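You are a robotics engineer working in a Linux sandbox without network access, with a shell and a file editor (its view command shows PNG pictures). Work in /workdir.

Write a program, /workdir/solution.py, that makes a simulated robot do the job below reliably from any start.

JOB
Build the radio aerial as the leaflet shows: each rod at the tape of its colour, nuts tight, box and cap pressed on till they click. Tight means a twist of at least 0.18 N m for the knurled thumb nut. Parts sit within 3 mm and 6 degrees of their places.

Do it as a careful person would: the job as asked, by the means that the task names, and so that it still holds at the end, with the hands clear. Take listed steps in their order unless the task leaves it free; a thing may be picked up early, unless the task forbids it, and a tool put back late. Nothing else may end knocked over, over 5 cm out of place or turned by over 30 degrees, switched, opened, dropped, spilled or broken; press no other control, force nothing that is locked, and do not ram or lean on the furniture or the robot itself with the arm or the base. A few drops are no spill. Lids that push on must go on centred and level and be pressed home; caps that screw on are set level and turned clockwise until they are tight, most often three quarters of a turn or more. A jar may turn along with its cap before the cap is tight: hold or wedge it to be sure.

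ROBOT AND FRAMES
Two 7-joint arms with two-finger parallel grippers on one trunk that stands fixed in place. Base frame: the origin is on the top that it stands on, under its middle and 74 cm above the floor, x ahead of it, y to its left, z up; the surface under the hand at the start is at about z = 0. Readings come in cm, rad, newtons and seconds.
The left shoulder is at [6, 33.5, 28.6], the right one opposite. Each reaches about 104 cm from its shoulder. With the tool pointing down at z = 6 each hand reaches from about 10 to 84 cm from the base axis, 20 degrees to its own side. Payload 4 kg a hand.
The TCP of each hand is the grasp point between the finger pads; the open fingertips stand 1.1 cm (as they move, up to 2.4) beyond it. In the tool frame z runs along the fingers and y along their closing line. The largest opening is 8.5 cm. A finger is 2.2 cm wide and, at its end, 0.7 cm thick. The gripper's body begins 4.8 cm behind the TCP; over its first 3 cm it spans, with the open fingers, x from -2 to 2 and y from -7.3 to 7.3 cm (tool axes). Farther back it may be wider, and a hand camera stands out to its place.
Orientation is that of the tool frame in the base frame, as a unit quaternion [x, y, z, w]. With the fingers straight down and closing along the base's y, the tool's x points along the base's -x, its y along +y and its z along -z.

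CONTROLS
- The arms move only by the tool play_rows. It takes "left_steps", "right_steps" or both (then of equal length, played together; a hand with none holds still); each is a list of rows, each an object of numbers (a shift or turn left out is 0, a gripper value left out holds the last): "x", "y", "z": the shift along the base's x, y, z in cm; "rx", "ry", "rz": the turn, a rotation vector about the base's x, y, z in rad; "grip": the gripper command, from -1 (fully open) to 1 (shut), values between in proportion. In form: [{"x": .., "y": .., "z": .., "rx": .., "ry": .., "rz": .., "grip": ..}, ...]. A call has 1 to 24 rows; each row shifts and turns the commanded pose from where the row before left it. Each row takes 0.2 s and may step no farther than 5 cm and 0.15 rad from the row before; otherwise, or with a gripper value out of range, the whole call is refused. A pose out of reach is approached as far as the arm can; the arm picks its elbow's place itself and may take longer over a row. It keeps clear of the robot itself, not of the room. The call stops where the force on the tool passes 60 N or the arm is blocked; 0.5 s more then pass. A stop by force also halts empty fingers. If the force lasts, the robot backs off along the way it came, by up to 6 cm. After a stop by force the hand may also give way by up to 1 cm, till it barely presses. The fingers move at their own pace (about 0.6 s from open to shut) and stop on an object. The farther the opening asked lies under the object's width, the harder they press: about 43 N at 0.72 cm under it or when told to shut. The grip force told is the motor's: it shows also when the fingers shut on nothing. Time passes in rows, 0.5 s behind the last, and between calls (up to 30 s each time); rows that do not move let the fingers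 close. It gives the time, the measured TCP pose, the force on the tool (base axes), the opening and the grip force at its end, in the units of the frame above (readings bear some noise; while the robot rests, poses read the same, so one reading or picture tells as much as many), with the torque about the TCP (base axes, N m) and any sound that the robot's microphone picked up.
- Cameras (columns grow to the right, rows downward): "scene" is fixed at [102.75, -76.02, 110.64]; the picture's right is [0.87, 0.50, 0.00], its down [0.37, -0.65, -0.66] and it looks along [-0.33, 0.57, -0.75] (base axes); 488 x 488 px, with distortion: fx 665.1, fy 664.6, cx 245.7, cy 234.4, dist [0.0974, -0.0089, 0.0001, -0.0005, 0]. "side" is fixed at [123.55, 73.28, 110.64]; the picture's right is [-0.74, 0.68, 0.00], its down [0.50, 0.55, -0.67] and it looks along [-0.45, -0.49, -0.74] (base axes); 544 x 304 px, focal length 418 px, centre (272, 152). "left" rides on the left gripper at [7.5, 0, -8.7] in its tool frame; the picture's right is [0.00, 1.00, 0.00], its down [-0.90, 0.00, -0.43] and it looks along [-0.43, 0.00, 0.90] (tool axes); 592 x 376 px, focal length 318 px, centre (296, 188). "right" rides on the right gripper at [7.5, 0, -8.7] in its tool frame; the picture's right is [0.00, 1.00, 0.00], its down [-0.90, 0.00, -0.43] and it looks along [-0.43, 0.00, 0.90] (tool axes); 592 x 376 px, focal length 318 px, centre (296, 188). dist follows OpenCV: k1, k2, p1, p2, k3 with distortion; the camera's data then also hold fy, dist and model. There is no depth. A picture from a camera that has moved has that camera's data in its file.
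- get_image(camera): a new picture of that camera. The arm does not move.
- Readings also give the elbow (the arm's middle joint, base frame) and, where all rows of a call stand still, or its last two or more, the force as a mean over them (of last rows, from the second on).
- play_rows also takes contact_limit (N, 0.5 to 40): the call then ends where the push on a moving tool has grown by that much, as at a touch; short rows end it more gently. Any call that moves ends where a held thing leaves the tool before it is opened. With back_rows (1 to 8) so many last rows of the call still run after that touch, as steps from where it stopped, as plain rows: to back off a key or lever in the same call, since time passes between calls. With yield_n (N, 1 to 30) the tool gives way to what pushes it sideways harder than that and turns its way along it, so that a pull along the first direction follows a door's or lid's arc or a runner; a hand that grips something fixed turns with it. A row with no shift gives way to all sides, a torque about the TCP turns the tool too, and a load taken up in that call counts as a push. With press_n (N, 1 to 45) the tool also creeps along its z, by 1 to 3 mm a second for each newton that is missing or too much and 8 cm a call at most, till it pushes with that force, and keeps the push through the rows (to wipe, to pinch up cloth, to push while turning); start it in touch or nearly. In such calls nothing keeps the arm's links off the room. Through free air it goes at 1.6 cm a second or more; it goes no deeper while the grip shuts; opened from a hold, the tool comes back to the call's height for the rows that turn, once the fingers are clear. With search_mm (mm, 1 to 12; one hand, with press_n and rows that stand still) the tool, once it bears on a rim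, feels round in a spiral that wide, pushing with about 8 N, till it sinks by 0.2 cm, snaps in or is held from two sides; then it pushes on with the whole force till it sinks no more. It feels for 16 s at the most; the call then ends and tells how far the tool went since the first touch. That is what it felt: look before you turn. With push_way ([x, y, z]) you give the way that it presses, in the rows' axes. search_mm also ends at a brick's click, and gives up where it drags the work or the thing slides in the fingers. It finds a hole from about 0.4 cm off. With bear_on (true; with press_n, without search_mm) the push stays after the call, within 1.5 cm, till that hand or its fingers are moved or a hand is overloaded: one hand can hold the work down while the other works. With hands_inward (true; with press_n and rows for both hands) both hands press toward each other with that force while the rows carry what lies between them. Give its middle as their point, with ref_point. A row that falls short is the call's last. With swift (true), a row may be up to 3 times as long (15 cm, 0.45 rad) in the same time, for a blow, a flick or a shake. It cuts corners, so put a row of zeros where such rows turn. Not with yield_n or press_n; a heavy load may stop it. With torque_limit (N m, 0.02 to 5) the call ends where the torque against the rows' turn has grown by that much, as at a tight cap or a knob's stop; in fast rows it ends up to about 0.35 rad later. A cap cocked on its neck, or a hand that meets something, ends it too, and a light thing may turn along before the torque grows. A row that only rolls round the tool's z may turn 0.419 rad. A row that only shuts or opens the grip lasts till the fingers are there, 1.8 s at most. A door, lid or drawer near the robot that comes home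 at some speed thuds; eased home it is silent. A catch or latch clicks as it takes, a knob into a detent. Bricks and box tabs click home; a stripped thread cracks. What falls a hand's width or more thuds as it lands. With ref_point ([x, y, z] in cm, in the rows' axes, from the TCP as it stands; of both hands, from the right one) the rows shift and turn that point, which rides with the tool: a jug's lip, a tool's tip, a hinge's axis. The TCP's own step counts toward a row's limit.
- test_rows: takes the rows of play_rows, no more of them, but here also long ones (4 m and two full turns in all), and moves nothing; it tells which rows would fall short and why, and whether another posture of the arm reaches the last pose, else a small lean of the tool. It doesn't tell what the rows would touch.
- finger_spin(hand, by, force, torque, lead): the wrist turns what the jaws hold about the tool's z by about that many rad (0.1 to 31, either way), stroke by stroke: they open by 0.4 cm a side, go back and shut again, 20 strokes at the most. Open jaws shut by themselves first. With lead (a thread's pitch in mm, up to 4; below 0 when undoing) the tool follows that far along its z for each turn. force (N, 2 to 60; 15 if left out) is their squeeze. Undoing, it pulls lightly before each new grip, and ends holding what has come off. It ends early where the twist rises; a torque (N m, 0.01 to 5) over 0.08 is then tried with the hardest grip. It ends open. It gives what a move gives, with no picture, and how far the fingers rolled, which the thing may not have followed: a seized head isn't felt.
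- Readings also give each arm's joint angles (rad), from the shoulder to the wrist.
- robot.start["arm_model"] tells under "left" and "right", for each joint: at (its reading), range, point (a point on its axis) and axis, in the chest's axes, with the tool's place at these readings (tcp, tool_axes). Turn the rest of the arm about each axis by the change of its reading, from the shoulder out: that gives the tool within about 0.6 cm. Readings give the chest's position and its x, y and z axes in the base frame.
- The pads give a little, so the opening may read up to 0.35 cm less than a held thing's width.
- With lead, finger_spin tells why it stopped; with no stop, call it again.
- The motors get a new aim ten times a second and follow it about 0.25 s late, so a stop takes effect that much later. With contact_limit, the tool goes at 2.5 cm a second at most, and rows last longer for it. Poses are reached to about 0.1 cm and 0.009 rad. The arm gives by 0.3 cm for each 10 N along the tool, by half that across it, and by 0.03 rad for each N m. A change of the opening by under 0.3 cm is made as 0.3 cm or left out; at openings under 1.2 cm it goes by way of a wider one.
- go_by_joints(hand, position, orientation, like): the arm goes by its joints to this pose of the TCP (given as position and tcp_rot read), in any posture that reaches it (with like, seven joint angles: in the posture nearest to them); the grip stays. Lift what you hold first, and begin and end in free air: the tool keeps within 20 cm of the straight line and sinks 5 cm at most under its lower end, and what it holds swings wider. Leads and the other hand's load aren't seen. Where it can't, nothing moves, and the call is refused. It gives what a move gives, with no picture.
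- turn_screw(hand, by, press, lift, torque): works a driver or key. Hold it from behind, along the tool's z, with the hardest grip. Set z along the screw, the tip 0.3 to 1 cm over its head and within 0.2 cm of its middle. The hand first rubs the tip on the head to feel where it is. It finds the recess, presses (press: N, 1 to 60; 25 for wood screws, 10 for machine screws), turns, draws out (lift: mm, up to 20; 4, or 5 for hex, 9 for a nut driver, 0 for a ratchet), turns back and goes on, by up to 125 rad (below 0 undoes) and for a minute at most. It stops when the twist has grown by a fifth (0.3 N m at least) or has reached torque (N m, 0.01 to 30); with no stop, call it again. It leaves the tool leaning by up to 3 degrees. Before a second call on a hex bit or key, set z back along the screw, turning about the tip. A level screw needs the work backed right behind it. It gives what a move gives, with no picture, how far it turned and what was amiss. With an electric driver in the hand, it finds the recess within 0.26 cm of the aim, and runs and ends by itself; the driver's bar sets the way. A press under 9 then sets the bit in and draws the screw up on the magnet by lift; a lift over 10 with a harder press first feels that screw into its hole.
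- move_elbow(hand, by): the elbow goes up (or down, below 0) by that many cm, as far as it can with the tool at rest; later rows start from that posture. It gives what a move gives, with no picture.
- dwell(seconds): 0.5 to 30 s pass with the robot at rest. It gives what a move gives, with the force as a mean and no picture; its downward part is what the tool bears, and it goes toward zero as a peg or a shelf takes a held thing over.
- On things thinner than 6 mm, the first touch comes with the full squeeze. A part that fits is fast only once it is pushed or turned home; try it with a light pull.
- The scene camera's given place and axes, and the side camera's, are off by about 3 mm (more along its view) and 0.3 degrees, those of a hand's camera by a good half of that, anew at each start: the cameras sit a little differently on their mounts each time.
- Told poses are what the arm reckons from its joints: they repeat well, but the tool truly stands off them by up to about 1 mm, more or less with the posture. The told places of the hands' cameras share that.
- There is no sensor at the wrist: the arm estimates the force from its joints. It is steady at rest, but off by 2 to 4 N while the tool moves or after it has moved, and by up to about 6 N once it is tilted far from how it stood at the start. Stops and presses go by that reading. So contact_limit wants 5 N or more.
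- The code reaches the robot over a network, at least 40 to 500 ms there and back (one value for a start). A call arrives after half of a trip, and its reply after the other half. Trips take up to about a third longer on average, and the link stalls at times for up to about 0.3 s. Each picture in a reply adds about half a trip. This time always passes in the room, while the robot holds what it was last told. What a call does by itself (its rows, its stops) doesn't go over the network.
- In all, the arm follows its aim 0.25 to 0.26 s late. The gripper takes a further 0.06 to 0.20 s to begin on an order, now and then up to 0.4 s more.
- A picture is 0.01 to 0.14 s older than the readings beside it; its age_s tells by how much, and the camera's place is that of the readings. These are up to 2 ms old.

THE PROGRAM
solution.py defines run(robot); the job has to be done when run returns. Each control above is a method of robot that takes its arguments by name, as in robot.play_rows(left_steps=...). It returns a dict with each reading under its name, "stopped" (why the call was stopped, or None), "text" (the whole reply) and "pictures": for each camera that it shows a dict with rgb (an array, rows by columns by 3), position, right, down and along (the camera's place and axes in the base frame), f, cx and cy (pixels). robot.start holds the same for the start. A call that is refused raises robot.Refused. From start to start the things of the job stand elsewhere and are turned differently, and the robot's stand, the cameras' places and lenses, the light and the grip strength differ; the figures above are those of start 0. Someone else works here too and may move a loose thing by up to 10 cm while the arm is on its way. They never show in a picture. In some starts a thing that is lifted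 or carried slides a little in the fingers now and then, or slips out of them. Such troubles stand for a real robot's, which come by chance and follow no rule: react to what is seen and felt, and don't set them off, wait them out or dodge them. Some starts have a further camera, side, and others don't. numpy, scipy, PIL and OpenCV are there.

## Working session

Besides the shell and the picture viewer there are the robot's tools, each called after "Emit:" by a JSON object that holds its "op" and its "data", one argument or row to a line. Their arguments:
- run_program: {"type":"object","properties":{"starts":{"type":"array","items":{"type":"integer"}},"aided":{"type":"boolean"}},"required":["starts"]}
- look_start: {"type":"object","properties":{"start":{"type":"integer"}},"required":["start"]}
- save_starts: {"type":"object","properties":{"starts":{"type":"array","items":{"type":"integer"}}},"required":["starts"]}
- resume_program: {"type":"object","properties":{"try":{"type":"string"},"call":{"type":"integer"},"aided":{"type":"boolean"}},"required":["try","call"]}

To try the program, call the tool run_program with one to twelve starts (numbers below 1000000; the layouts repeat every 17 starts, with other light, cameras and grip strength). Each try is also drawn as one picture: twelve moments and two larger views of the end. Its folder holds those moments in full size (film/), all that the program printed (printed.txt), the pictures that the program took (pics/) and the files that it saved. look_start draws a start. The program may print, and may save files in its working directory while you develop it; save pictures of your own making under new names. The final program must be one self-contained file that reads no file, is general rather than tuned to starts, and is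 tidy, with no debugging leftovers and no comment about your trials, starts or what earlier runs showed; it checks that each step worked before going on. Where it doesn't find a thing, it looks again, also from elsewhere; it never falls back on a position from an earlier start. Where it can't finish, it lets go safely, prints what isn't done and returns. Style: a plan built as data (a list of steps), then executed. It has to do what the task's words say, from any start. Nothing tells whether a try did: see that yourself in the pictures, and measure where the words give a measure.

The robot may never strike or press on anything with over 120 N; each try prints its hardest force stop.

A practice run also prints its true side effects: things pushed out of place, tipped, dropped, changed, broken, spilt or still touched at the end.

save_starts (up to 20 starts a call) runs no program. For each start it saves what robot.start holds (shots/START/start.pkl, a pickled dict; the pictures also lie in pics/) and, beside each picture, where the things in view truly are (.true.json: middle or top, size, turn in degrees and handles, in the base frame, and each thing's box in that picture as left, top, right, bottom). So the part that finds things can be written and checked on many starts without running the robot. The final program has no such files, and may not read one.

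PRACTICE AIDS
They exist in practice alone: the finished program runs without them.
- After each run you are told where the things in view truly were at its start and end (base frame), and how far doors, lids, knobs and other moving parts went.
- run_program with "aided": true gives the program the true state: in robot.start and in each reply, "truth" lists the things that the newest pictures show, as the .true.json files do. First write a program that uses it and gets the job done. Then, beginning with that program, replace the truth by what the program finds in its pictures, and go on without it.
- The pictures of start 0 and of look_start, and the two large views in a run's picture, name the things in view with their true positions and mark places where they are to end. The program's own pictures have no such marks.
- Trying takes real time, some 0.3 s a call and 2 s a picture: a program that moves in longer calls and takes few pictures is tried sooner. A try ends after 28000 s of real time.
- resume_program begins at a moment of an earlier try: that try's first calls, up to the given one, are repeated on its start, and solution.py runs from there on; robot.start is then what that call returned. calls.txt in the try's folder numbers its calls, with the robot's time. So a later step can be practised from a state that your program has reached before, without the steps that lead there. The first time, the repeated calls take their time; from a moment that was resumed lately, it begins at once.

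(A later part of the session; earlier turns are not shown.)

```bash
cd /workdir && cat src/30_fit.py src/40_find.py
```

```text
# ---------------------------------------------------------------- pictures

CHANCE = 0.3     # how well an edge that isn't there is borne out by a cluttered picture


def disc(radius):
    return cv2.getStructuringElement(cv2.MORPH_ELLIPSE, (2 * int(radius) + 1,) * 2)


def sample(image, uv, border=cv2.BORDER_CONSTANT):
    flat = uv.reshape(len(uv), -1, 2).astype(np.float32)
    return cv2.remap(image, flat, None, cv2.INTER_LINEAR, borderMode=border).reshape(uv.shape[:-1] + image.shape[2:])


def ramp(value, zero, one):
    return np.clip((value - zero) / (one - zero), 0, 1)


def grid(xs, ys, z=0.0):
    return np.stack(np.broadcast_arrays(*np.meshgrid(xs, ys), z), -1)


class View:
    """A picture with its camera. The blinds are (shape, pose) pairs that may hide things."""

    def __init__(self, picture, correction=np.eye(4), blinds=()):
        self.rgb = np.asarray(picture["rgb"])[..., :3].astype(np.float32)
        axes = np.column_stack([picture["right"], picture["down"], picture["along"]])
        self.pose = correction @ pose(Rotation.from_matrix(axes).as_matrix(), picture["position"])
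        self.eye = self.pose[:3, 3]
        self.focal = np.array([picture["f"], picture.get("fy") or picture["f"]], float)
        self.centre = np.array([picture["cx"], picture["cy"]], float) - 0.5
        self.lens = np.array(picture["dist"], float) if picture.get("dist") is not None else np.zeros(5)
        self.size = np.array(self.rgb.shape[1::-1])
        self.blinds = list(blinds)
        self._edge_maps = {}

    def moved(self, T, blinds):
        """The same camera at another pose, to tell what it would show from there."""
        other = copy.copy(self)
        other.pose, other.eye, other.blinds = T, T[:3, 3], blinds
        return other

    def project(self, points):
        p = apply(inverse(self.pose), points)
        xy = p[..., :2] / np.maximum(p[..., 2:], 1e-3)
        if self.lens.any():
            k1, k2, p1, p2, k3 = self.lens[:5]
            x, y = xy[..., :1], xy[..., 1:]
            r = np.minimum(x * x + y * y, 1.5)
            xy = xy * (1 + r * (k1 + r * (k2 + r * k3))) + np.concatenate(
                [2 * p1 * x * y + p2 * (r + 2 * x * x), p1 * (r + 2 * y * y) + 2 * p2 * x * y], -1)
        return xy * self.focal + self.centre

    def at_height(self, pixel, z):
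        """Where the ray through a pixel meets this height."""
        xy = ((np.array(pixel, float) - self.centre) / self.focal).reshape(1, 1, 2)
        ray = self.pose[:3, :3] @ np.append(cv2.undistortPoints(xy, np.eye(3), self.lens), 1)
        return self.eye + ray * (z - self.eye[2]) / min(ray[2], -1e-3)

    def shows(self, points, blinds=(), margin=4):
        uv = self.project(points)
        seen = ((uv > margin) & (uv < self.size - 1 - margin)).all(-1)
        for shape, T in self.blinds + list(blinds):
            if seen.any():
                back = inverse(T)
                seen[seen] = ~shape.hides(apply(back, points[seen]), apply(back, self.eye), shrink=-0.04)
        return seen

    def cover(self, things, grow=0):
        """The pixels that these (shape, pose) pairs take up."""
        mask = np.zeros(self.rgb.shape[:2], np.uint8)
        for shape, T in things:
            for piece in shape.pieces:
                points = apply(T, piece)
                points = points[(points - self.eye) @ self.pose[:3, 2] > 1]
                if len(points) > 2:
                    cv2.fillConvexPoly(mask, cv2.convexHull(np.round(self.project(points) * 4).astype(np.int32)), 1, shift=2)
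        return cv2.dilate(mask, disc(grow)) > 0

    def scale(self, point):
        """Pixels to a cm at this point."""
        return self.focal[0] / max((point - self.eye) @ self.pose[:3, 2], 1)

    def colours(self, uv):
        return sample(self.rgb, uv, cv2.BORDER_REPLICATE)

    def trace(self, edges, T, shifts=0):
        """A shape's edges in the picture: pixels, normals and lengths."""
        uv = self.project(apply(T, edges[:, :3]) + shifts)
        along = (self.project(apply(T, edges[:, :3] + 0.1 * edges[:, 3:]) + shifts) - uv) * 10
        length = np.maximum(norm(along), 1e-6)
        return uv, along[..., ::-1] * (-1, 1) / length[..., None], length

    def edge_maps(self, slack):
        """For each of eight directions, how clearly an edge runs that way within slack pixels."""
        if slack not in self._edge_maps:
            smooth = cv2.GaussianBlur(self.rgb, (0, 0), 0.7 + 0.1 * slack)
            gx, gy = (cv2.Sobel(smooth, -1, *order, scale=0.125) for order in ((1, 0), (0, 1)))
            xx, xy, yy = (np.sum(a * b, -1) for a, b in ((gx, gx), (gx, gy), (gy, gy)))
            slope = np.sqrt(xx + yy) + 1e-6
            clear = (1 - np.exp(-(slope / (smooth.sum(-1) + 90) / 0.022) ** 2)) * (slope / cv2.dilate(slope, disc(1))) ** 4
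            way = 0.5 * np.arctan2(2 * xy, xx - yy)
            maps = [cv2.GaussianBlur(cv2.dilate(clear * np.cos(way - k * np.pi / 8) ** 10, disc(slack)), (0, 0), 0.7 * slack)
                    for k in range(8)]
            self._edge_maps[slack] = np.pad(maps, ((0, 0), (1, 1), (1, 1)), constant_values=CHANCE)
        return self._edge_maps[slack]

    def support(self, uv, normal, length, slack):
        """By how many pixels of these edges the picture does better than chance."""
        way = np.round(np.arctan2(normal[..., 1], normal[..., 0]) * 8 / np.pi).astype(int) % 8
        pixel = np.clip(np.round(uv) + 1, 0, self.size + 1).astype(int)
        return np.sum((self.edge_maps(slack)[way, pixel[..., 1], pixel[..., 0]] - CHANCE) * length, -1)

    def edges_of(self, shape, T, blinds=()):
        edges = shape.outline(apply(inverse(T), self.eye))
        return edges[self.shows(apply(T, edges[:, :3]), blinds)]

    def snap(self, uv, normal, reach):
        """How far along each normal the likeliest edge lies, and how clear it is (0 to 1)."""
        steps = np.arange(-reach - 2, reach + 2.1, 0.5)
        grid = (uv[:, None, None] + steps[:, None, None] * normal[:, None, None]
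                + np.array([-2, -1, 0, 1, 2])[:, None] * (normal[:, ::-1] * (1, -1))[:, None, None])
        profile = self.colours(grid).mean(2)
        slope = norm(profile[:, 4:] + profile[:, 3:-1] - profile[:, 1:-3] - profile[:, :-4])
        contrast = slope / (profile[:, 2:-2].sum(-1) + 90)
        before, here, after = slope[:, :-2], slope[:, 1:-1], slope[:, 2:]
        place = steps[3:-3] + 0.25 * (before - after) / np.minimum(before - 2 * here + after, -1e-6)
        clear = np.where((here > before) & (here >= after), 1 - np.exp(-(contrast[:, 1:-1] / 0.09) ** 2), 0)
        best = np.argmax(clear * np.sqrt(here) * np.exp(-2 * (steps[3:-3] / reach) ** 2), 1)[:, None]
        clear = np.take_along_axis(clear, best, 1)[:, 0]
        return np.where(clear > 0, np.take_along_axis(place, best, 1)[:, 0], 0), clear


@dataclass
class Fit:
    pose: np.ndarray
    share: float        # of the edges in sight, the share that the picture bears out
    length: float       # of the edges in sight, in pixels


def fit(shape, T, views, spread, blinds=(), reaches=(5, 4, 3, 2, 2), prior=None, axes=None):
    """Moves a shape until its edges lie on those in the pictures.

    The spread tells how far it may be from the prior pose: three shifts, then three turns, along
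    the given axes (the prior's own if left out).
    """
    prior = T if prior is None else prior
    axes = (prior if axes is None else axes)[:3, :3]
    pull = np.diag(1 / np.square(spread))
    share = total = 0.0
    for reach in reaches:
        slopes, misses, weights, lengths = [], [], [], []
        for view in views:
            edges = view.edges_of(shape, T, blinds)
            if len(edges):
                uv, normal, length = view.trace(edges, T)
                miss, clear = view.snap(uv, normal, reach)
                points = apply(T, edges[:, :3])
                slope = np.column_stack([np.sum((view.project(points + 0.01 * a) - uv) * normal, 1) * 100
                                         for a in np.eye(3)])
                slopes.append(np.hstack([slope @ axes, np.cross(points - T[:3, 3], slope) @ axes]))
                misses.append(miss), weights.append(clear), lengths.append(length)
        if not slopes:
            return Fit(T, 0.0, 0.0)
        J, miss, clear, length = map(np.concatenate, (slopes, misses, weights, lengths))
        off = np.concatenate([(T[:3, 3] - prior[:3, 3]) @ axes, rotvec(T @ inverse(prior)) @ axes])
        step = np.zeros(6)
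        for width in np.geomspace(reach, max(0.2 * reach, 0.5), 6):
            weight = clear * np.minimum(length, 4) / 4 / (1 + ((miss - J @ step) / width) ** 2) ** 2 / width ** 2
            step = np.linalg.solve(J.T * weight @ J + pull, J.T * weight @ miss - pull @ off)
        T = at(turn(axes @ step[3:]) @ T, T[:3, 3] + axes @ step[:3])
        total = length.sum()
        share = np.sum(length * clear * np.exp(-0.5 * ((miss - J @ step) / 0.7) ** 2)) / total
    return Fit(T, share, total)


# ---------------------------------------------------------------- finding the board and the leaflet

TINTS = {"red": (0.9, -0.45, -0.45), "yellow": (0.55, 0.25, -0.8), "green": (-0.45, 0.8, -0.35), "blue": (-0.6, -0.15, 0.8)}


def tint(rgb):
    """A colour without its brightness."""
    return (rgb - rgb.mean(-1, keepdims=True)) / (rgb.mean(-1, keepdims=True) + 20)


def tape_tints(boom, views):
    """The colour of each tape against the bare metal beside it, from the view that shows it best."""
    found = np.zeros((len(TAPES), 3))
    for view, (i, u) in itertools.product(views, enumerate(TAPES)):
        points = apply(boom, grid([u - 1.3, u, u + 1.3], [-0.4, 0, 0.4], BOOM_TOP))
        if view.shows(points.reshape(-1, 3)).all():
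            before, tape, after = tint(view.colours(view.project(points)).mean(0))
            found[i] = max(found[i], tape - (before + after) / 2, key=norm)
    return found


def tape_colours(boom, views):
    """The tapes' colours in their order along the boom, or None if they don't show clearly."""
    found = tape_tints(boom, views)
    likeness = lambda names: [found[i] @ TINTS[name] for i, name in enumerate(names)]
    names = max(itertools.permutations(TINTS), key=lambda names: sum(likeness(names)))
    return names if min(likeness(names)) > 0.12 else None


def find_board(views):
    """The boom's frame, from the board's outline, darker and bluer than the table, and from the boom on it."""
    rim = belt(np.column_stack([BOARD.low[0], BOARD.high[0]]), 2, BOARD_TOP, 4)
    out = np.cross(rim[:, 3:], Z) / norm(rim[:, 3:])[:, None]
    found = shift(50, 0)
    for step, steps, yaws in ((2, 20, np.arange(0, np.pi, 0.07)), (0.7, 4, np.arange(-4, 5) * 0.02), (0.25, 4, np.arange(-3, 4) * 0.007)):
        span = np.arange(-steps, steps + 1) * step
        shifts, guesses = grid(span, span).reshape(-1, 1, 3), []
        for yaw in yaws:
            T, score = found @ turn(yaw * Z), 0
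            for view in views:
                inner, outer = (sample(view.rgb, view.project(apply(T, rim[:, :3] + side * (step + 0.3) * out) + shifts))
                                for side in (-1, 1))
                score = score + (ramp(outer.sum(-1) / (inner.sum(-1) + 1), 1.1, 1.5) * inner.any(-1)
                                 * ramp((tint(inner) - tint(outer)) @ (-0.5, -0.5, 1), 0, 0.1)).sum(-1)
            guesses.append((score.max(), at(T, T[:3, 3] + shifts[score.argmax(), 0])))
        score, found = max(guesses, key=lambda guess: guess[0])
    if score < 0.25 * len(rim):
        return None
    ways = [refit_boom(found @ turn(a * Z), views) for a in (0, np.pi)]
    return max(ways, key=lambda way: norm(tape_tints(way.pose, views)).sum()).pose


def refit_boom(T, views, blinds=()):
    """The boom near a pose that may be a tape's width off."""
    fits = [fit(BOOM, T @ shift(x, y), views, (1, 1, 0.03, 0.001, 0.001, 0.02), blinds, (5, 4, 3, 2))
            for x in (-1, 0, 1) for y in (-0.3, 0.3)]
    return max(fits, key=lambda f: f.share)


def find_leaflet(boom, views):
    """The leaflet's foot: it stands between the board and the robot, its face towards the board."""
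    shifts = grid(np.arange(-24, 28, 1.5), np.arange(14, 34, 1.0)).reshape(-1, 3) @ boom[:3, :3].T
    edges = belt(np.column_stack([LEAFLET.low[0], LEAFLET.high[0]]), 1, 0, 1.5)
    guesses = []
    for yaw in np.arange(-0.44, 0.45, 0.04):
        T = boom @ turn(yaw * Z) @ LEAFLET_LEAN
        score = sum(view.support(*view.trace(edges, T, shifts[:, None]), 3) / view.focal[0] * view.eye[2] for view in views)
        guesses.append((score.max(), at(T, T[:3, 3] + shifts[score.argmax()])))
    guesses.sort(key=lambda guess: -guess[0])
    fits = [fit(LEAFLET, T, views, (2, 2, 0.05, 0.003, 0.003, 0.05), axes=boom, reaches=(6, 5, 4, 3)) for _, T in guesses[:5]]
    return max(fits, key=lambda f: f.length * (f.share - 0.15)).pose @ inverse(LEAFLET_LEAN)
```

```bash
cd /workdir && cat src/45_parts.py src/50_arm.py src/60_bench.py
```

```text
# ---------------------------------------------------------------- finding the parts

def ground(boom, points):
    """The height of what lies under these points: the board or the table."""
    return np.where((np.abs(apply(inverse(boom), points)[..., :2]) < BOARD_HALF).all(-1), BOARD_TOP, 0.0)


def set_down(kind, T, boom):
    """The pose raised or lowered till the part touches the ground."""
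    points = apply(T, kind.shape.points)
    return shift(z=np.max(ground(boom, points) - points[:, 2])) @ T


def grounded(kind, T, boom, eye):
    """The pose moved along the line of sight till the part touches the ground."""
    sight = T[:3, 3] - eye
    return at(T, T[:3, 3] + sight * (set_down(kind, T, boom)[2, 3] - T[2, 3]) / min(sight[2], -1))


def board_edge(boom, place):
    """How far a place lies outside the board (below 0: inside), and the way out over the nearest edge."""
    local = apply(inverse(boom), place)[:2]
    outside = np.abs(local) - BOARD_HALF
    axis = int(np.argmax(outside))
    return outside[axis], boom[:3, axis] * np.sign(local[axis])


def blur(image, sigma):
    small = max(1, int(sigma / 3))
    size = image.shape[1::-1]
    image = cv2.resize(image.astype(np.float32), None, fx=1 / small, fy=1 / small, interpolation=cv2.INTER_AREA)
    return cv2.resize(cv2.GaussianBlur(image, (0, 0), sigma / small), size, interpolation=cv2.INTER_LINEAR)


def hull(mask):
    filled = np.zeros(mask.shape, np.uint8)
    if mask.any():
        cv2.fillConvexPoly(filled, cv2.convexHull(cv2.findNonZero(mask)), 1)
    return filled > 0


class Colours:
    """How much each pixel stands out from the board or the table as dark, grey, gold or orange."""

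    def __init__(self, view, boom, known):
        columns, rows = ((np.arange(n) - c) / f for n, c, f in zip(view.size, view.centre, view.focal))
        camera = inverse(boom) @ view.pose
        rays = (grid(columns, rows, 1) @ camera[:3, :3].T).astype(np.float32)
        reach = (0.5 - camera[2, 3]) / np.minimum(rays[..., 2], -1e-3)
        x, y = (camera[i, 3] + reach * rays[..., i] for i in (0, 1))
        outside = np.maximum(np.abs(x) - BOARD_HALF[0], np.abs(y) - BOARD_HALF[1])
        self.open = ~view.cover(known + view.blinds, 3) & (y > -BOARD_HALF[1] - 4) & (reach < 80) & (outside < 35)
        self.scale = view.focal[0] / (camera[2, 3] + 2)
        light = np.log(cv2.GaussianBlur(view.rgb, (0, 0), 0.8) + 12)
        warmth = light[..., 0] - light[..., 2]
        hue = (light[..., 1] - light[..., 2]) / np.maximum(warmth, 0.1)
        dark, grey, warm = np.ones((3,) + x.shape, np.float32)
        table = (outside > 0.8) & ((light @ (-0.5, 1, -0.5) > 0.01) | (light.min(-1) > 5.5))
        top, floor = outside < 0, 0
        for zone, mine, dim in ((outside < -0.6, outside < 0.8, 0.05), (table, outside > -0.6, 0.45)):
            change = light - self.background(light, zone & self.open)
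            brighter, warmer, pinker = change.mean(-1), change[..., 0] - change[..., 2], blur(change @ (0.5, -1, 0.5), 1.2)
            plain = zone & self.open & (norm(change) < 0.25) & (light.mean(-1) > floor)
            floor = np.median(light[plain][::7].mean(-1)) if plain.any() else 0
            top |= plain
            darker = ramp(brighter, -dim, -dim - 0.2) * (0.2 + 0.8 * ramp(pinker, 0.01, 0.03))     # a shadow keeps its hue
            paler = ramp(pinker, 0.02, 0.07) * ramp(brighter, -0.7, -0.45) if zone is table else ramp(brighter + warmer, 0.1, 0.35)
            for found, value in ((dark, darker), (grey, paler), (warm, ramp(warmth, 0.35, 0.6) * ramp(warmer, 0.15, 0.45))):
                found[mine] = np.minimum(found, value)[mine]
        self.open &= hull(cv2.morphologyEx(top.astype(np.uint8), cv2.MORPH_OPEN, disc(7)))
        self.maps = {"dark": dark * (1 - warm), "grey": grey * ramp(warmth, 0.8, 0.6),
                     "gold": warm * ramp(hue, 0.55, 0.7), "orange": warm * ramp(hue, 0.8, 0.6)}

    def background(self, light, zone):
        if zone.sum() < 200:
            return light
        back = np.median(light[zone][::7], axis=0)
        for sigma, tolerance in ((8, 0.9), (4, 0.45), (2.5, 0.3)):
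            change = light - back
            weight = zone * np.exp(-(np.square(norm(change)) + np.square(change @ (2.5, -5, 2.5))) / tolerance ** 2)
            back = ((blur(light * weight[..., None], sigma * self.scale) + 0.01 * back)
                    / (blur(weight, sigma * self.scale)[..., None] + 0.01))
        return back

    def spots(self, kind, taken):
        """Pixels where a patch of this kind's colour and size stands by itself, the clearest first."""
        patch, size = self.maps[kind.colour] * self.open * ~taken, np.mean(kind.size) * self.scale
        score = blur(patch, 0.25 * size) - 1.1 * blur(patch, 0.9 * size)
        rows, columns = np.nonzero((score > 0.25) & (score >= cv2.dilate(score, np.ones((int(size),) * 2))))
        return sorted(zip(score[rows, columns], zip(columns, rows)), reverse=True)

    def fill(self, kind, mask):
        """How much of a part's patch has its colour."""
        inside = mask & self.open
        value = self.maps[kind.colour] if kind is not BOX else np.maximum(self.maps["grey"], 0.5 * self.maps["dark"])
        return float(value[inside].sum() / max(inside.sum(), 0.5 * mask.sum(), 1))


def rests(kind):
    """The ways that a part can lie flat, upright first."""
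    yaws = np.arange(0, 2 * np.pi, np.pi / 10)
    if kind.round:
        return [np.eye(4), turn(np.pi * X)] + [turn(a * Z) @ turn(np.pi / 2 * X) for a in yaws]
    level = [turn(a * Z) @ T for T in (np.eye(4), turn(np.pi * X))[:1 if kind is BOX else 2] for a in yaws[:10]]
    return level + [turn(a * Z) @ turn(np.pi / 2 * axis) for axis in (X, Y) for a in yaws]


def flattened(kind, T):
    """The nearest way of lying flat."""
    up = T[2, :3]
    if kind.round and abs(up[2]) < 0.7:
        face = up * (1, 1, 0)
    else:
        axis = 2 if kind.round else np.argmax(np.abs(up))
        face = np.eye(3)[axis] * np.sign(up[axis])
    return at(turn(swing(T[:3, :3] @ face, Z)) @ T, T[:3, 3])


def merit(found):
    return found.length * (found.share - CHANCE)


def rank(found):
    """Of two poses that fit about equally well, the upright one is the likelier."""
    return merit(found) * (1.15 if tilt(found.pose) < 0.7 else 1)


def fit_part(kind, T, views, boom, blinds, reaches=(3, 3, 2, 2)):
    """A loose part's pose; it is taken to lie flat on the ground unless the pictures clearly speak against it."""
    free = fit(kind.shape, T, views, (1, 1, 0.2, 0.12, 0.12, 0.3), blinds, reaches, axes=np.eye(4))
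    level = flattened(kind, free.pose)
    flat = fit(kind.shape, grounded(kind, level, boom, views[0].eye), views, (1, 1, 0.02, 0.003, 0.003, 0.3),
               blinds, (3, 2, 2), axes=np.eye(4))
    on_edge = -0.6 < board_edge(boom, free.pose[:3, 3])[0] < kind.shape.radius
    lean, dropped = norm(rotvec(level @ inverse(free.pose))), grounded(kind, free.pose, boom, views[0].eye)
    near_ground = abs(dropped[2, 3] - free.pose[2, 3]) < 0.7
    if merit(flat) > merit(free) * (0.6 if lean < 0.1 and near_ground else 0.97 if on_edge else 0.85):
        return flat
    return Fit(dropped, free.share, free.length) if near_ground and len(views) == 1 else free


def around(T, far, angle):
    """Poses close by, from which a fit may find a better match."""
    return ([shift(*(side * far * way)) @ T for way in (X, Y) for side in (-1, 1)]
            + [at(turn(side * angle * way) @ T, T[:3, 3]) for way in (X, Y, Z) for side in (-1, 1)])


def search_part(kind, view, pixel, boom, blinds, leaning=False):
    """Tries the ways that a part can lie near this pixel, and gives the one that fits best."""
    middle = view.at_height(pixel, 2.0)
    scale = view.scale(middle)
    slack = 1 if scale < 10 else 2
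    span = np.arange(-6, 7) * max(1.5, 0.075 * kind.shape.radius * scale)
    offsets = grid(span, span)[..., :2].reshape(-1, 1, 2)
    outside, way_out = board_edge(boom, middle)
    leans = [np.eye(4)]
    if leaning:
        leans += [turn(0.45 * np.array([np.cos(a), np.sin(a), 0])) for a in np.arange(6) * np.pi / 3]
    elif -1.5 < outside < kind.shape.radius + 0.5:
        leans += [turn(0.38 * np.cross(Z, way_out))]
    guesses = []
    for lean, rest in itertools.product(leans, rests(kind)):
        T = set_down(kind, at(lean @ rest, middle), boom)
        T = at(T, view.at_height(pixel, T[2, 3]))
        uv, normal, length = view.trace(kind.shape.outline(apply(inverse(T), view.eye)), T)
        score = view.support(uv + offsets, normal, length, slack)
        guesses.append((score.max(), at(T, view.at_height(pixel + offsets[score.argmax(), 0], T[2, 3]))))
    guesses.sort(key=lambda guess: -guess[0])
    upright = [T for _, T in guesses if tilt(T) < 0.7][:4]
    others = [T for _, T in guesses if tilt(T) >= 0.7][:5]
    fits = [fit_part(kind, T, [view], boom, blinds) for T in upright + others]
    if scale > 10:
        for start in sorted(fits, key=rank)[-2:]:
            fits += [fit_part(kind, T, [view], boom, blinds) for T in around(start.pose, 0.3, 0.15)]
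    return max(fits, key=rank)


def fit_rod(kind, T, views, blinds, loose=1.0):
    """A rod's pose near a guess; its roll shows only at the block, so several are tried."""
    fits = [fit(kind.shape, T @ turn(roll * Y), views, loose * np.array((0.5, 0.5, 0.3, 0.02, 0.2, 0.03)), blinds)
            for roll in (0, -0.3, 0.3, -0.7, 0.7, np.pi / 2)]
    found = max(fits, key=merit)
    return found if found.pose[2, 2] > 0 else Fit(found.pose @ turn(np.pi * Y), found.share, found.length)


def search_rod(kind, view, hidden, blinds):
    """Looks for the rod's two coloured tips, and fits it between them."""
    tints = tint(cv2.GaussianBlur(view.rgb, (0, 0), 1))
    likeness = tints @ (TINTS[kind.colour] / norm(TINTS[kind.colour]))
    patch = (likeness > 0.33) & (likeness > 0.9 * norm(tints)) & ~hidden
    _, _, stats, centres = cv2.connectedComponentsWithStats(patch.astype(np.uint8))
    tips = [centre for centre, area in zip(centres[1:], stats[1:, cv2.CC_STAT_AREA])
            if 0.8 < area / view.scale(view.at_height(centre, 2.5)) ** 2 < 7]
    fits = []
    for pair in itertools.combinations(tips[:12], 2):
        apart = norm(view.at_height(pair[0], 0) - view.at_height(pair[1], 0))
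        height = view.eye[2] * (1 - (kind.size[1] - 3.1) / apart)
        if -0.5 < height < 9:
            for slope in (0, -2, 2, -4, 4):
                a, b = (view.at_height(tip, max(height + end * slope, 0.5)) for tip, end in zip(pair, (-1, 1)))
                along = (b - a) / norm(b - a)
                across = np.cross(along, Z) / norm(np.cross(along, Z))
                guess = pose(np.column_stack([across, along, np.cross(across, along)]), (a + b) / 2)
                fits.append(fit_rod(kind, guess, [view], blinds, 2))
                if fits[-1].share > 0.6:
                    break
    return max(fits, key=merit, default=None)


# ---------------------------------------------------------------- the arms

DOWN = pose(np.diag([-1.0, 1.0, -1.0]))
UPPER_ARM, FOREARM, WRIST = 42.1, 31.4, 30.95
WIDEST = 8.5
TOUCH = 6.0     # N


class Trouble(Exception):
    """Something did not go as meant; the step is taken up anew."""


def tool_at(stance):
    """A stance is the tool's place, its lean from straight down (a rotation vector) and its twist."""
    return at(turn(stance[3:6]) @ turn(stance[6] * Z) @ DOWN, stance[:3])


def stances_between(a, b, stride):
    count = int(np.ceil(max(norm(b[:3] - a[:3]) / stride, (norm(b[3:6] - a[3:6]) + abs(b[6] - a[6])) / 0.14, 1e-6)))
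    return list(np.linspace(a, b, count + 1)[1:])


def rows_along(stances):
    tools = [tool_at(stance) for stance in stances]
    return [dict(zip(("x", "y", "z", "rx", "ry", "rz"), map(float, [*(b - a)[:3, 3], *rotvec(b @ inverse(a))])))
            for a, b in zip(tools, tools[1:])]


class Arm:
    """One arm with its hand and camera. The readings are shared between the arms."""

    def __init__(self, robot, name, readings):
        self.robot, self.name, self.readings = robot, name, readings
        self.side = 1 if name == "left" else -1
        self.shoulder = np.add(readings["chest position"], readings["arm_model"][name]["point"][1])
        self.sounds = []
        self.held = None                    # the part in the hand
        self.grasp = None                   # the tool's pose in that part's frame
        self.camera_error = np.eye(4)
        self.offset = np.zeros(3)           # from the TCP's reading to its place as the camera's data give it
        self.calibrate(readings["pictures"][name])

    @property
    def tool(self):
        return pose(Rotation.from_quat(self.readings[self.name + "_tcp_rot"]).as_matrix(),
                    self.readings[self.name + "_position"] + self.offset)

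    @property
    def opening(self):
        return round(float(np.clip(self.readings[self.name + "_gripper_width"], 0, WIDEST)), 1)

    def calibrate(self, picture):
        """Finds how the camera truly sits on the hand, from where it sees the finger pads."""
        view = View(picture)
        T, pads = view.pose @ inverse(MOUNT), make_pads(self.readings[self.name + "_gripper_width"])
        fits = [fit(pads, at(T, T[:3, 3] + view.pose[:3, :3] @ start), [view], (0.15, 0.15, 0.3, 0.002, 0.002, 0.002),
                    reaches=(6, 4, 3, 2, 2), prior=T, axes=view.pose)
                for start in itertools.product((-0.2, 0, 0.2), (-0.15, 0.15), (-0.8, -0.4, 0, 0.4, 0.8))]
        best = max(fits, key=lambda f: f.share)
        if best.share > 0.7:
            self.camera_error = inverse(T) @ best.pose
        self.take(picture)

    def take(self, picture):
        T = View(picture).pose @ inverse(MOUNT)
        self.offset = T[:3, 3] - self.readings[self.name + "_position"]
        self.view = View(picture, T @ inverse(self.camera_error) @ inverse(T), [(make_hand(self.opening, False), T)])
        self.view.tool = T
        return self.view

    def picture(self):
        return self.robot.get_image(camera=self.name)["pictures"][self.name]

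    def look(self):
        return self.take(self.picture())

    def call(self, control, **arguments):
        reply = getattr(self.robot, control)(**arguments)
        self.readings.update(reply)
        if reply.get("heard"):
            self.sounds.append(str(reply["heard"]))
        return reply["stopped"]

    def play(self, rows, **arguments):
        """Plays any number of rows, and tells why they were stopped, if they were."""
        for first in range(0, len(rows), 24):
            stopped = self.call("play_rows", **{self.name + "_steps": rows[first:first + 24]}, **arguments)
            if stopped:
                return stopped
        return None

    def set_opening(self, opening):
        if opening == 0 or abs(opening - self.opening) > 0.25:
            self.play([{"grip": float(np.clip(1 - 2 * opening / WIDEST, -1, 1))}])

    def wrist(self, T):
        return T[:3, 3] - WRIST * T[:3, 2] - self.shoulder

    def stance(self, T, wound=2.75):
        """The stance for a tool pose; of the twists that give it, the one nearest to being so far wound."""
        lean = swing(-Z, T[:3, 2])
        level = turn(-lean) @ T @ DOWN
        middle = np.arctan2(*self.wrist(T)[1::-1]) + self.side * wound
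        return np.array([*T[:3, 3], *lean, middle + wrap(np.arctan2(level[1, 0], level[0, 0]) - middle)])

    def now(self):
        return self.stance(self.tool, np.pi - self.readings[self.name + "_joint angles"][6])

    def elbow(self, T):
        wrist = self.wrist(T)
        far = norm(wrist)
        along = (UPPER_ARM ** 2 - FOREARM ** 2 + far ** 2) / (2 * far)
        up = Z - wrist * wrist[2] / far ** 2
        return wrist * along / far + up / norm(up) * np.sqrt(max(UPPER_ARM ** 2 - along ** 2, 0))

    def reaches(self, T, spare=0.0):
        """Whether the arm gets there with its elbow up, in front of its shoulder and away from its joints' ends."""
        wrist = self.wrist(T)
        return (27 + spare < norm(wrist) < 72.3 - spare and norm(wrist[:2]) > 23 + spare and wrist[0] > -3
                and angle(wrist - self.elbow(T), T[:3, 2]) < 1.95)

    def twists_to(self, stance):
        wrist = self.wrist(tool_at(stance))
        return -0.15 < self.side * (stance[6] - np.arctan2(wrist[1], wrist[0])) < 5.5

    def drawn_in(self, stance):
        """The stance moved level, towards or away from the shoulder, till it is in reach."""
        wrist = self.wrist(tool_at(stance))
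        flat = norm(wrist[:2])
        change = np.clip(flat, 28, np.sqrt(max(71.5 ** 2 - wrist[2] ** 2, 28 ** 2))) / flat - 1
        return stance + np.pad(wrist[:2] * change, (0, 5))

    def parking(self):
        way = self.side * 0.42
        return tool_at(np.array([*(self.shoulder[:2] + 42 * np.array([np.cos(way), np.sin(way)])), 33, 0, 0, 0, way + self.side * 0.6]))

    def can_follow(self, stances):
        reply = self.robot.test_rows(**{self.name + "_steps": rows_along([self.now()] + list(stances))})
        return "fall short" not in reply["text"]

    def follow(self, stances, stride):
        """Goes through free air along these stances, with a halt at each."""
        rows, last = [], self.now()
        for stance in stances:
            if norm(stance - last) > 0.01:
                rows += rows_along([last] + stances_between(last, stance, stride)) + [{}]
                last = stance
        stopped = self.play(rows)
        self.check_hold()
        if stopped or norm(self.tool[:3, 3] - last[:3]) > 1:
            raise Trouble(f"the {self.name} arm did not get to its goal ({stopped or 'out of reach'})")

    def near(self, T):
        stance, now = self.stance(T), self.now()
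        stance[6] = now[6] + wrap(stance[6] - now[6])
        return stance

    def glide(self, T, stride=2.0):
        self.follow([self.near(T)], stride)

    def creep(self, T, stride=0.3):
        """Goes to a pose close by, gently, and stops at a touch. Gives the distance that is left."""
        self.play(rows_along([self.now()] + stances_between(self.now(), self.near(T), stride)), contact_limit=TOUCH)
        self.check_hold()
        return norm(T[:3, 3] - self.tool[:3, 3])

    def check_hold(self):
        if self.held and self.opening < min(self.held.kind.size) - 0.45:
            part, self.held = self.held, None
            raise Trouble(f"the {part.kind.name} slipped out of the fingers")


# ---------------------------------------------------------------- what is known about the bench

class Bench:
    """Where the boom, the leaflet and the parts are."""

    def __init__(self, boom, leaflet):
        self.boom, self.leaflet = boom, leaflet
        self.loose = []
        self.mounted = {}       # by step: the part's pose in the boom's frame

    def aerial(self):
        return [(BOOM, self.boom), (CRADLE, self.boom)] + [(step.kind.shape, self.boom @ T) for step, T in self.mounted.items()]

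    def fixtures(self):
        return self.aerial() + [(RACK, self.boom), (LEAFLET, self.leaflet @ shift(y=-0.7) @ LEAFLET_LEAN),
                                (LEAFLET_STAND, self.leaflet), (POSTS, np.eye(4))]

    def blinds(self, part=None):
        """What may hide a part."""
        return self.aerial() + [other.solid for other in self.loose if other is not part and part is not None
                                and norm(other.place - part.place) < other.kind.shape.radius + part.kind.shape.radius + 2]

    def cloud(self, without=None):
        """Points all over what is in the way."""
        things = self.fixtures() + [part.solid for part in self.loose if part is not without]
        return np.vstack([apply(T, shape.skin) for shape, T in things])

    def room(self, shape, T, cloud):
        """How far a shape is from the cloud (2 at most), and how far it is above the ground."""
        local = apply(inverse(T), cloud)
        near = local[((local > shape.bounds[0] - 2) & (local < shape.bounds[1] + 2)).all(1)]
        points = apply(T, shape.points)
        points = points[points[:, 2] < points[:, 2].min() + BOARD_TOP]
        return shape.distance(near).min(initial=2), np.min(points[:, 2] - ground(self.boom, points))

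    def free_spots(self, part):
        """Places on the board with room all round, each with the room that it has."""
        cloud = self.cloud(part)
        cloud = cloud[cloud[:, 2] < 12][::3, :2]
        spots = apply(self.boom, grid(np.arange(-39, 20, 2), np.arange(-12, 12.1, 2), BOARD_TOP).reshape(-1, 3))
        return [(spot, room) for spot in spots if (room := norm(cloud - spot[:2]).min()) > 4]

    def track_boom(self, view, blinds=()):
        """Measures the boom anew, and tells whether the picture bears it out."""
        blinds = self.aerial()[1:] + list(blinds)
        found = fit(BOOM, self.boom, [view], (0.5, 0.5, 0.02, 0.001, 0.001, 0.01), blinds, (4, 3, 2, 2), prior=self.level_boom())
        if found.share < 0.6:
            found = max(found, refit_boom(self.level_boom(), [view], blinds), key=lambda f: f.share)
        if found.share > 0.45 and found.length > 15 * view.scale(apply(self.boom, BOOM_TOP * Z)):
            self.boom = found.pose
            return True
        return False

    def level_boom(self):
        return shift(*self.boom[:2, 3]) @ turn(np.arctan2(self.boom[1, 0], self.boom[0, 0]) * Z)

    def in_sight(self, kind, T, view, blinds):
        """The share of a part's outline that the picture can show."""
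        outline = kind.shape.outline(apply(inverse(T), view.eye))
        return view.shows(apply(T, outline[:, :3]), blinds).mean()

    def credible(self, kind, found, view, colours, blinds):
        if kind.name == "rod":
            return found.share > 0.55 and found.length > 8 * view.scale(found.pose[:3, 3])
        fill = colours.fill(kind, view.cover([(kind.shape, found.pose)]))
        return (found.share > (0.62 if kind.round else 0.52 if kind is BOX else 0.45) and fill > (0.45 if kind is NUT else 0.52)
                and self.in_sight(kind, found.pose, view, blinds) > 0.6)

    def refit(self, part, view, colours, thorough):
        """A known part's pose in a new picture, or None if it isn't there."""
        kind, blinds = part.kind, self.blinds(part)
        if kind.name == "rod":
            found = fit_rod(kind, part.pose, [view], blinds)
        else:
            starts = [part.pose] + (around(part.pose, 0.3, 0.15) if thorough else [])
            found = max((fit_part(kind, T, [view], self.boom, blinds, (5, 4, 3, 2)) for T in starts), key=merit)
            if thorough and (part.seen_from > 28 or found.share < 0.65):
                for leaning in (False, True):
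                    other = search_part(kind, view, view.project(part.place), self.boom, blinds, leaning)
                    found = max(other, found, key=rank)
                    if found.share > 0.6:
                        break
        return found if self.credible(kind, found, view, colours, blinds) else None

    def update(self, view, target=None, held=()):
        """Checks the known parts against a picture, and takes in those that are new in it."""
        colours = Colours(view, self.boom, self.fixtures() + list(held))
        for part in list(self.loose):
            distance = norm(part.place - view.eye)
            if self.in_sight(part.kind, part.pose, view, self.blinds(part) + list(held)) < (0.45 if part.kind.name == "rod" else 0.75):
                continue
            close = target is not None and norm(part.place - target.place) < 8 and part.seen_from > 28
            found = self.refit(part, view, colours, part is target or close)
            if found is None:
                if distance < 1.5 * part.seen_from or part is target:
                    self.loose.remove(part)
            elif part is target or distance < 1.2 * part.seen_from:
                part.pose = found.pose
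                part.seen_from = distance if part is target or close or distance > 28 else part.seen_from
        for kind in RODS.values():
            if all(known.kind is not kind for known in self.loose + list(self.mounted)) and not held:
                hidden = view.cover([self.fixtures()[0]] + self.fixtures()[-3:] + view.blinds, 2)
                found = search_rod(kind, view, hidden, self.aerial())
                if found and found.share > 0.6:
                    self.loose.append(Part(kind, found.pose, norm(found.pose[:3, 3] - view.eye)))
        for kind in (BOX, CAP, NUT, SADDLE):
            for _, pixel in colours.spots(kind, view.cover([part.solid for part in self.loose], 2))[:6]:
                if any(np.min(part.kind.shape.distance(apply(inverse(part.pose), [view.at_height(pixel, 2)]))) < 0.3 for part in self.loose):
                    continue
                found = search_part(kind, view, np.array(pixel), self.boom, self.aerial())
                if self.credible(kind, found, view, colours, self.aerial()):
                    self.loose.append(Part(kind, found.pose, max(norm(found.pose[:3, 3] - view.eye), 29)))
```

```bash
cd /workdir && cat src/70_plan.py
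```

```text
# ---------------------------------------------------------------- planning moves

STAND_OFF = 5.5     # the hand halts this far behind a grasp to look once more


@dataclass(eq=False)
class Move:
    """One hand takes a part and sets it somewhere: on its seat if final, else on the board."""
    arm: Arm
    grasp: np.ndarray       # the tool's pose in the part's frame
    width: float
    opening: float
    goal: np.ndarray
    final: bool


def backed_off(T, by):
    return T @ shift(z=-by)


def grasps(kind, T):
    """The ways to hold a part that lies so: the tool's pose in its frame, the width held, and a cost."""
    if not kind.round:
        lines = [(side * np.eye(3)[axis], axis) for axis in kind.closing for side in (-1, 1)]
    else:
        level = np.arctan2(T[2, 0], -T[2, 1]) if abs(T[2, 2]) < 0.99 else 0.0
        lines = [(np.array([np.cos(level + a), np.sin(level + a), 0]), 0) for a in np.arange(12) * np.pi / 6]
    for (closing, axis), pitch, depth in itertools.product(lines, wrap(np.arange(24) * np.pi / 12), kind.depths):
        way = turn(pitch * closing)[:3, :3] @ -Z
        if (T[:3, :3] @ way)[2] < -0.45:
            width = kind.size[axis]
            place = kind.hold * Z + (depth - fingertip(width)) * way
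            cost = 0.15 * kind.closing.index(axis) + 0.2 * kind.depths.index(depth)
            yield pose(np.column_stack([np.cross(closing, way), closing, way]), place), width, abs(pitch), cost


class Planner:
    """Finds the moves that bring one part nearer to its seat."""

    def __init__(self, bench, arms, active, part):
        self.bench, self.arms, self.active, self.part = bench, arms, active, part
        self.cloud = bench.cloud(part)
        self.tall = self.cloud[self.cloud[:, 2] > 12][::5]

    def usable(self, arm, T, above):
        return arm.reaches(T, 0.4) and arm.reaches(above, 0.2) and arm.twists_to(arm.stance(T))

    def room(self, arm, T, width, opening):
        """The least room that the hand has as it comes in, closes and leaves; below 0 if it can't."""
        least = 2.0
        for hand, back in ((opening, 0), (width, 0), (opening, 1.5), (opening, 3.5), (opening, STAND_OFF)):
            beside, above = self.bench.room(make_hand(round(hand, 1)), backed_off(T, back), self.cloud)
            least = min(least, beside - 0.15)
            if least < 0 or above < 0.18:
                return -1
        forearm = np.linspace(arm.wrist(T), arm.elbow(T), 6) + arm.shoulder
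        return least if norm(forearm[:, None] - self.tall).min() > 8 else -1

    def moves(self, source, goals, final, arms=None):
        """The moves from the source to one of the goals, the best first."""
        heap, rooms, order = [], {}, itertools.count()
        for arm, (grasp, width, pitch, cost) in itertools.product(arms or self.arms, list(grasps(self.part.kind, source))):
            pick = source @ grasp
            if (final and pitch > 0.3) or not self.usable(arm, pick, backed_off(pick, STAND_OFF)):
                continue
            start = arm.stance(pick)
            cost += 1.5 * tilt(pick @ DOWN) + 0.06 * abs(start[6] - arm.now()[6]) + 0.3 * (arm is not self.active)
            for goal in goals:
                put = goal @ grasp
                if put[2, 2] < -0.45 and self.usable(arm, put, shift(z=5) @ put):
                    rolled = abs(arm.stance(put)[6] - start[6]) * (1 if self.part.kind.name == "rod" else 0.08)
                    move = Move(arm, grasp, width, width + 1.6, goal, final)
                    heap.append((cost + (3 if final else 1) * tilt(put @ DOWN) + rolled, next(order), False, move))
        heapq.heapify(heap)
        while heap:
            cost, _, checked, move = heapq.heappop(heap)
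            if checked:
                yield move
                continue
            key = (move.arm, id(move.grasp))
            if key not in rooms:
                rooms[key] = max(((self.room(move.arm, source @ move.grasp, move.width, move.width + gap), gap) for gap in (1.6, 1.0)),
                                 key=lambda found: min(found[0], 0.4) + 0.4 * found[1] * (found[0] >= 0))
            room, gap = rooms[key]
            if room >= 0 and self.room(move.arm, shift(z=0.15) @ move.goal @ move.grasp, move.width, move.width + 0.9) >= 0:
                move.opening = move.width + gap
                heapq.heappush(heap, (cost + 1.5 * max(0.8 - room, 0) + 0.5 * (1.6 - gap), next(order), True, move))

    def spots(self, source, seat, count):
        """Free places on the way to the seat, some way apart from each other."""
        def detour(entry):
            spot, room = entry
            hands = [arm for arm in self.arms if arm.reaches(at(DOWN, spot + 9 * Z), 2)]
            serves = any(arm.reaches(at(DOWN, seat[:3, 3] + 7 * Z), 0.2) for arm in hands)
            return (0.3 * (norm(spot - source[:3, 3]) + norm(spot - seat[:3, 3])) - 3 * min(room, 9) - 6 * len(hands) + 100 * (not serves)
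                    + 2 * max(board_edge(self.bench.boom, spot)[0] + 7, 0))
        chosen = []
        for spot, _ in sorted(self.bench.free_spots(self.part), key=detour):
            if len(chosen) < count and all(norm(spot - other) > 5 for other in chosen):
                chosen.append(spot)
        return chosen

    def lying(self, spot, rest):
        """The part on a spot, resting so, in all its yaws that have room."""
        kind, boom = self.part.kind, self.bench.boom
        poses = [set_down(kind, at(boom @ turn(yaw * Z) @ rest, spot), boom) for yaw in np.arange(12) * np.pi / 6]
        return [T for T in poses if kind.name != "rod" or (self.bench.room(kind.shape, T, self.cloud)[0] > 1
                                                            and board_edge(boom, apply(T, 8 * Y))[0] < 0 > board_edge(boom, apply(T, -8 * Y))[0])]

    def routes(self, source, seat, stops, spots=None):
        """First moves of the routes that set the part down so many times before its seat."""
        if stops == 0:
            yield from self.moves(source, [seat @ twin for twin in self.part.kind.twins()], True)
            return
        rests = [np.eye(4)] if stops == 1 else [turn(np.pi / 2 * axis) for axis in (X, Y)]
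        for spot, rest in itertools.product(spots or self.spots(source, seat, 8 if stops == 1 else 3), rests):
            leads_on = {}
            for move in itertools.islice(self.moves(source, self.lying(spot, rest), False), 6):
                if id(move.goal) not in leads_on:
                    leads_on[id(move.goal)] = any(self.routes(move.goal, seat, stops - 1, [spot]))
                if leads_on[id(move.goal)]:
                    yield move

    def first_moves(self, seat):
        for stops in range(3):
            yield from itertools.islice(self.routes(self.part.pose, seat, stops), 8)

    def moves_aside(self):
        """Moves that set the part down elsewhere as it lies."""
        source = self.part.pose
        rest = flattened(self.part.kind, inverse(self.bench.boom) @ source)
        for spot in self.spots(source, source, 8):
            if norm(spot - source[:3, 3]) > 6:
                yield from itertools.islice(self.moves(source, self.lying(spot, rest), False), 2)


def ways(arm, goal, boom):
    """Paths of stances to a goal, from the shortest to the most roundabout."""
    start = arm.now()
    yield [goal]
    for height in (12, 15, 19, 25, 34):
        up, down = (arm.drawn_in(np.array([*s[:2], max(s[2], height), *s[3:]])) for s in (start, goal))
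        yield [up, down, goal]
        middle = (up + down) / 2
        along = apply(inverse(boom), middle[:3])[0]
        for via in (middle[:2], apply(boom, along * X)[:2], apply(boom, (min(along, -32), 4, 0))[:2]):
            yield [up, arm.drawn_in(np.array([*via, *middle[2:]])), down, goal]


def clear_way(bench, arm, goal):
    """The first path that keeps the hand and its load well clear of everything, or None."""
    cloud, hand = bench.cloud(), make_hand(arm.opening)

    def room(stance):
        T = tool_at(stance)
        rooms = [bench.room(hand, T, cloud)]
        if arm.held:
            rooms.append(bench.room(arm.held.kind.shape, T @ inverse(arm.grasp), cloud))
        return np.min(rooms, axis=0)

    start = arm.now()
    ends = [(stance, room(stance)) for stance in (start, goal)]

    def is_clear(stance):
        need = np.array([1.5, 5.5])
        for end, there in ends:
            need = np.minimum(need, there - 0.2 + 0.5 * max(norm(stance[:2] - end[:2]) - 2.5, 0))
        return arm.reaches(tool_at(stance), -0.8) and (room(stance) >= need).all()

    for way in ways(arm, goal, bench.boom):
        if all(is_clear(stance) for a, b in zip([start] + way, way) for stance in stances_between(a, b, 1.5)):
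            return way
    return None


def outlooks(bench, arms, active, points, distance, variety=0):
    """Arms and tool poses from which the hand's camera shows all the points, the handiest first."""
    middle, cloud, found = points.mean(0), bench.cloud(), []
    blinds = bench.fixtures()[-3:] + bench.aerial()[:2] * (distance < 30)
    for arm, yaw, pitch, above in itertools.product(arms, np.arange(12) * np.pi / 6 + 0.2 * variety, (0, 0.22, 0.44, -0.2), (0.08, 0.3)):
        T = turn(yaw * Z) @ turn(pitch * Y) @ DOWN
        T = at(T, middle - apply(T @ MOUNT, distance * np.array([0, -np.sin(above), np.cos(above)])))
        stance = arm.stance(T)
        if arm.reaches(T, 0.5) and arm.twists_to(stance):
            view = arm.view.moved(T @ MOUNT, [(make_hand(WIDEST if distance > 30 else 6.0, False), T)])
            behind = apply(inverse(bench.boom), view.at_height(view.project(middle + (2 * Z - 1.5 * bench.boom[:3, 1])), 0))
            change = stance - arm.now()
            cost = (0.04 * norm(change[:3]) + 0.25 * abs(change[6]) * (variety == 0) + 0.7 * abs(pitch) + 1.5 * (arm is not active)
                    + 4 * abs(angle(view.eye - middle, Z) - 0.25) + 0.6 * max(-BOARD_HALF[1] - 4 - behind[1], 0)
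                    + np.sin(yaw + 2.4 * variety) * (variety > 0) + 6 * (1 - view.shows(points, blinds, 10).mean()))
            found.append((cost, arm, T))
    for _, arm, T in sorted(found, key=lambda entry: entry[0]):
        beside, above = bench.room(make_hand(WIDEST), T, cloud)
        if beside > 1.5 and above > 6:
            yield arm, T
```

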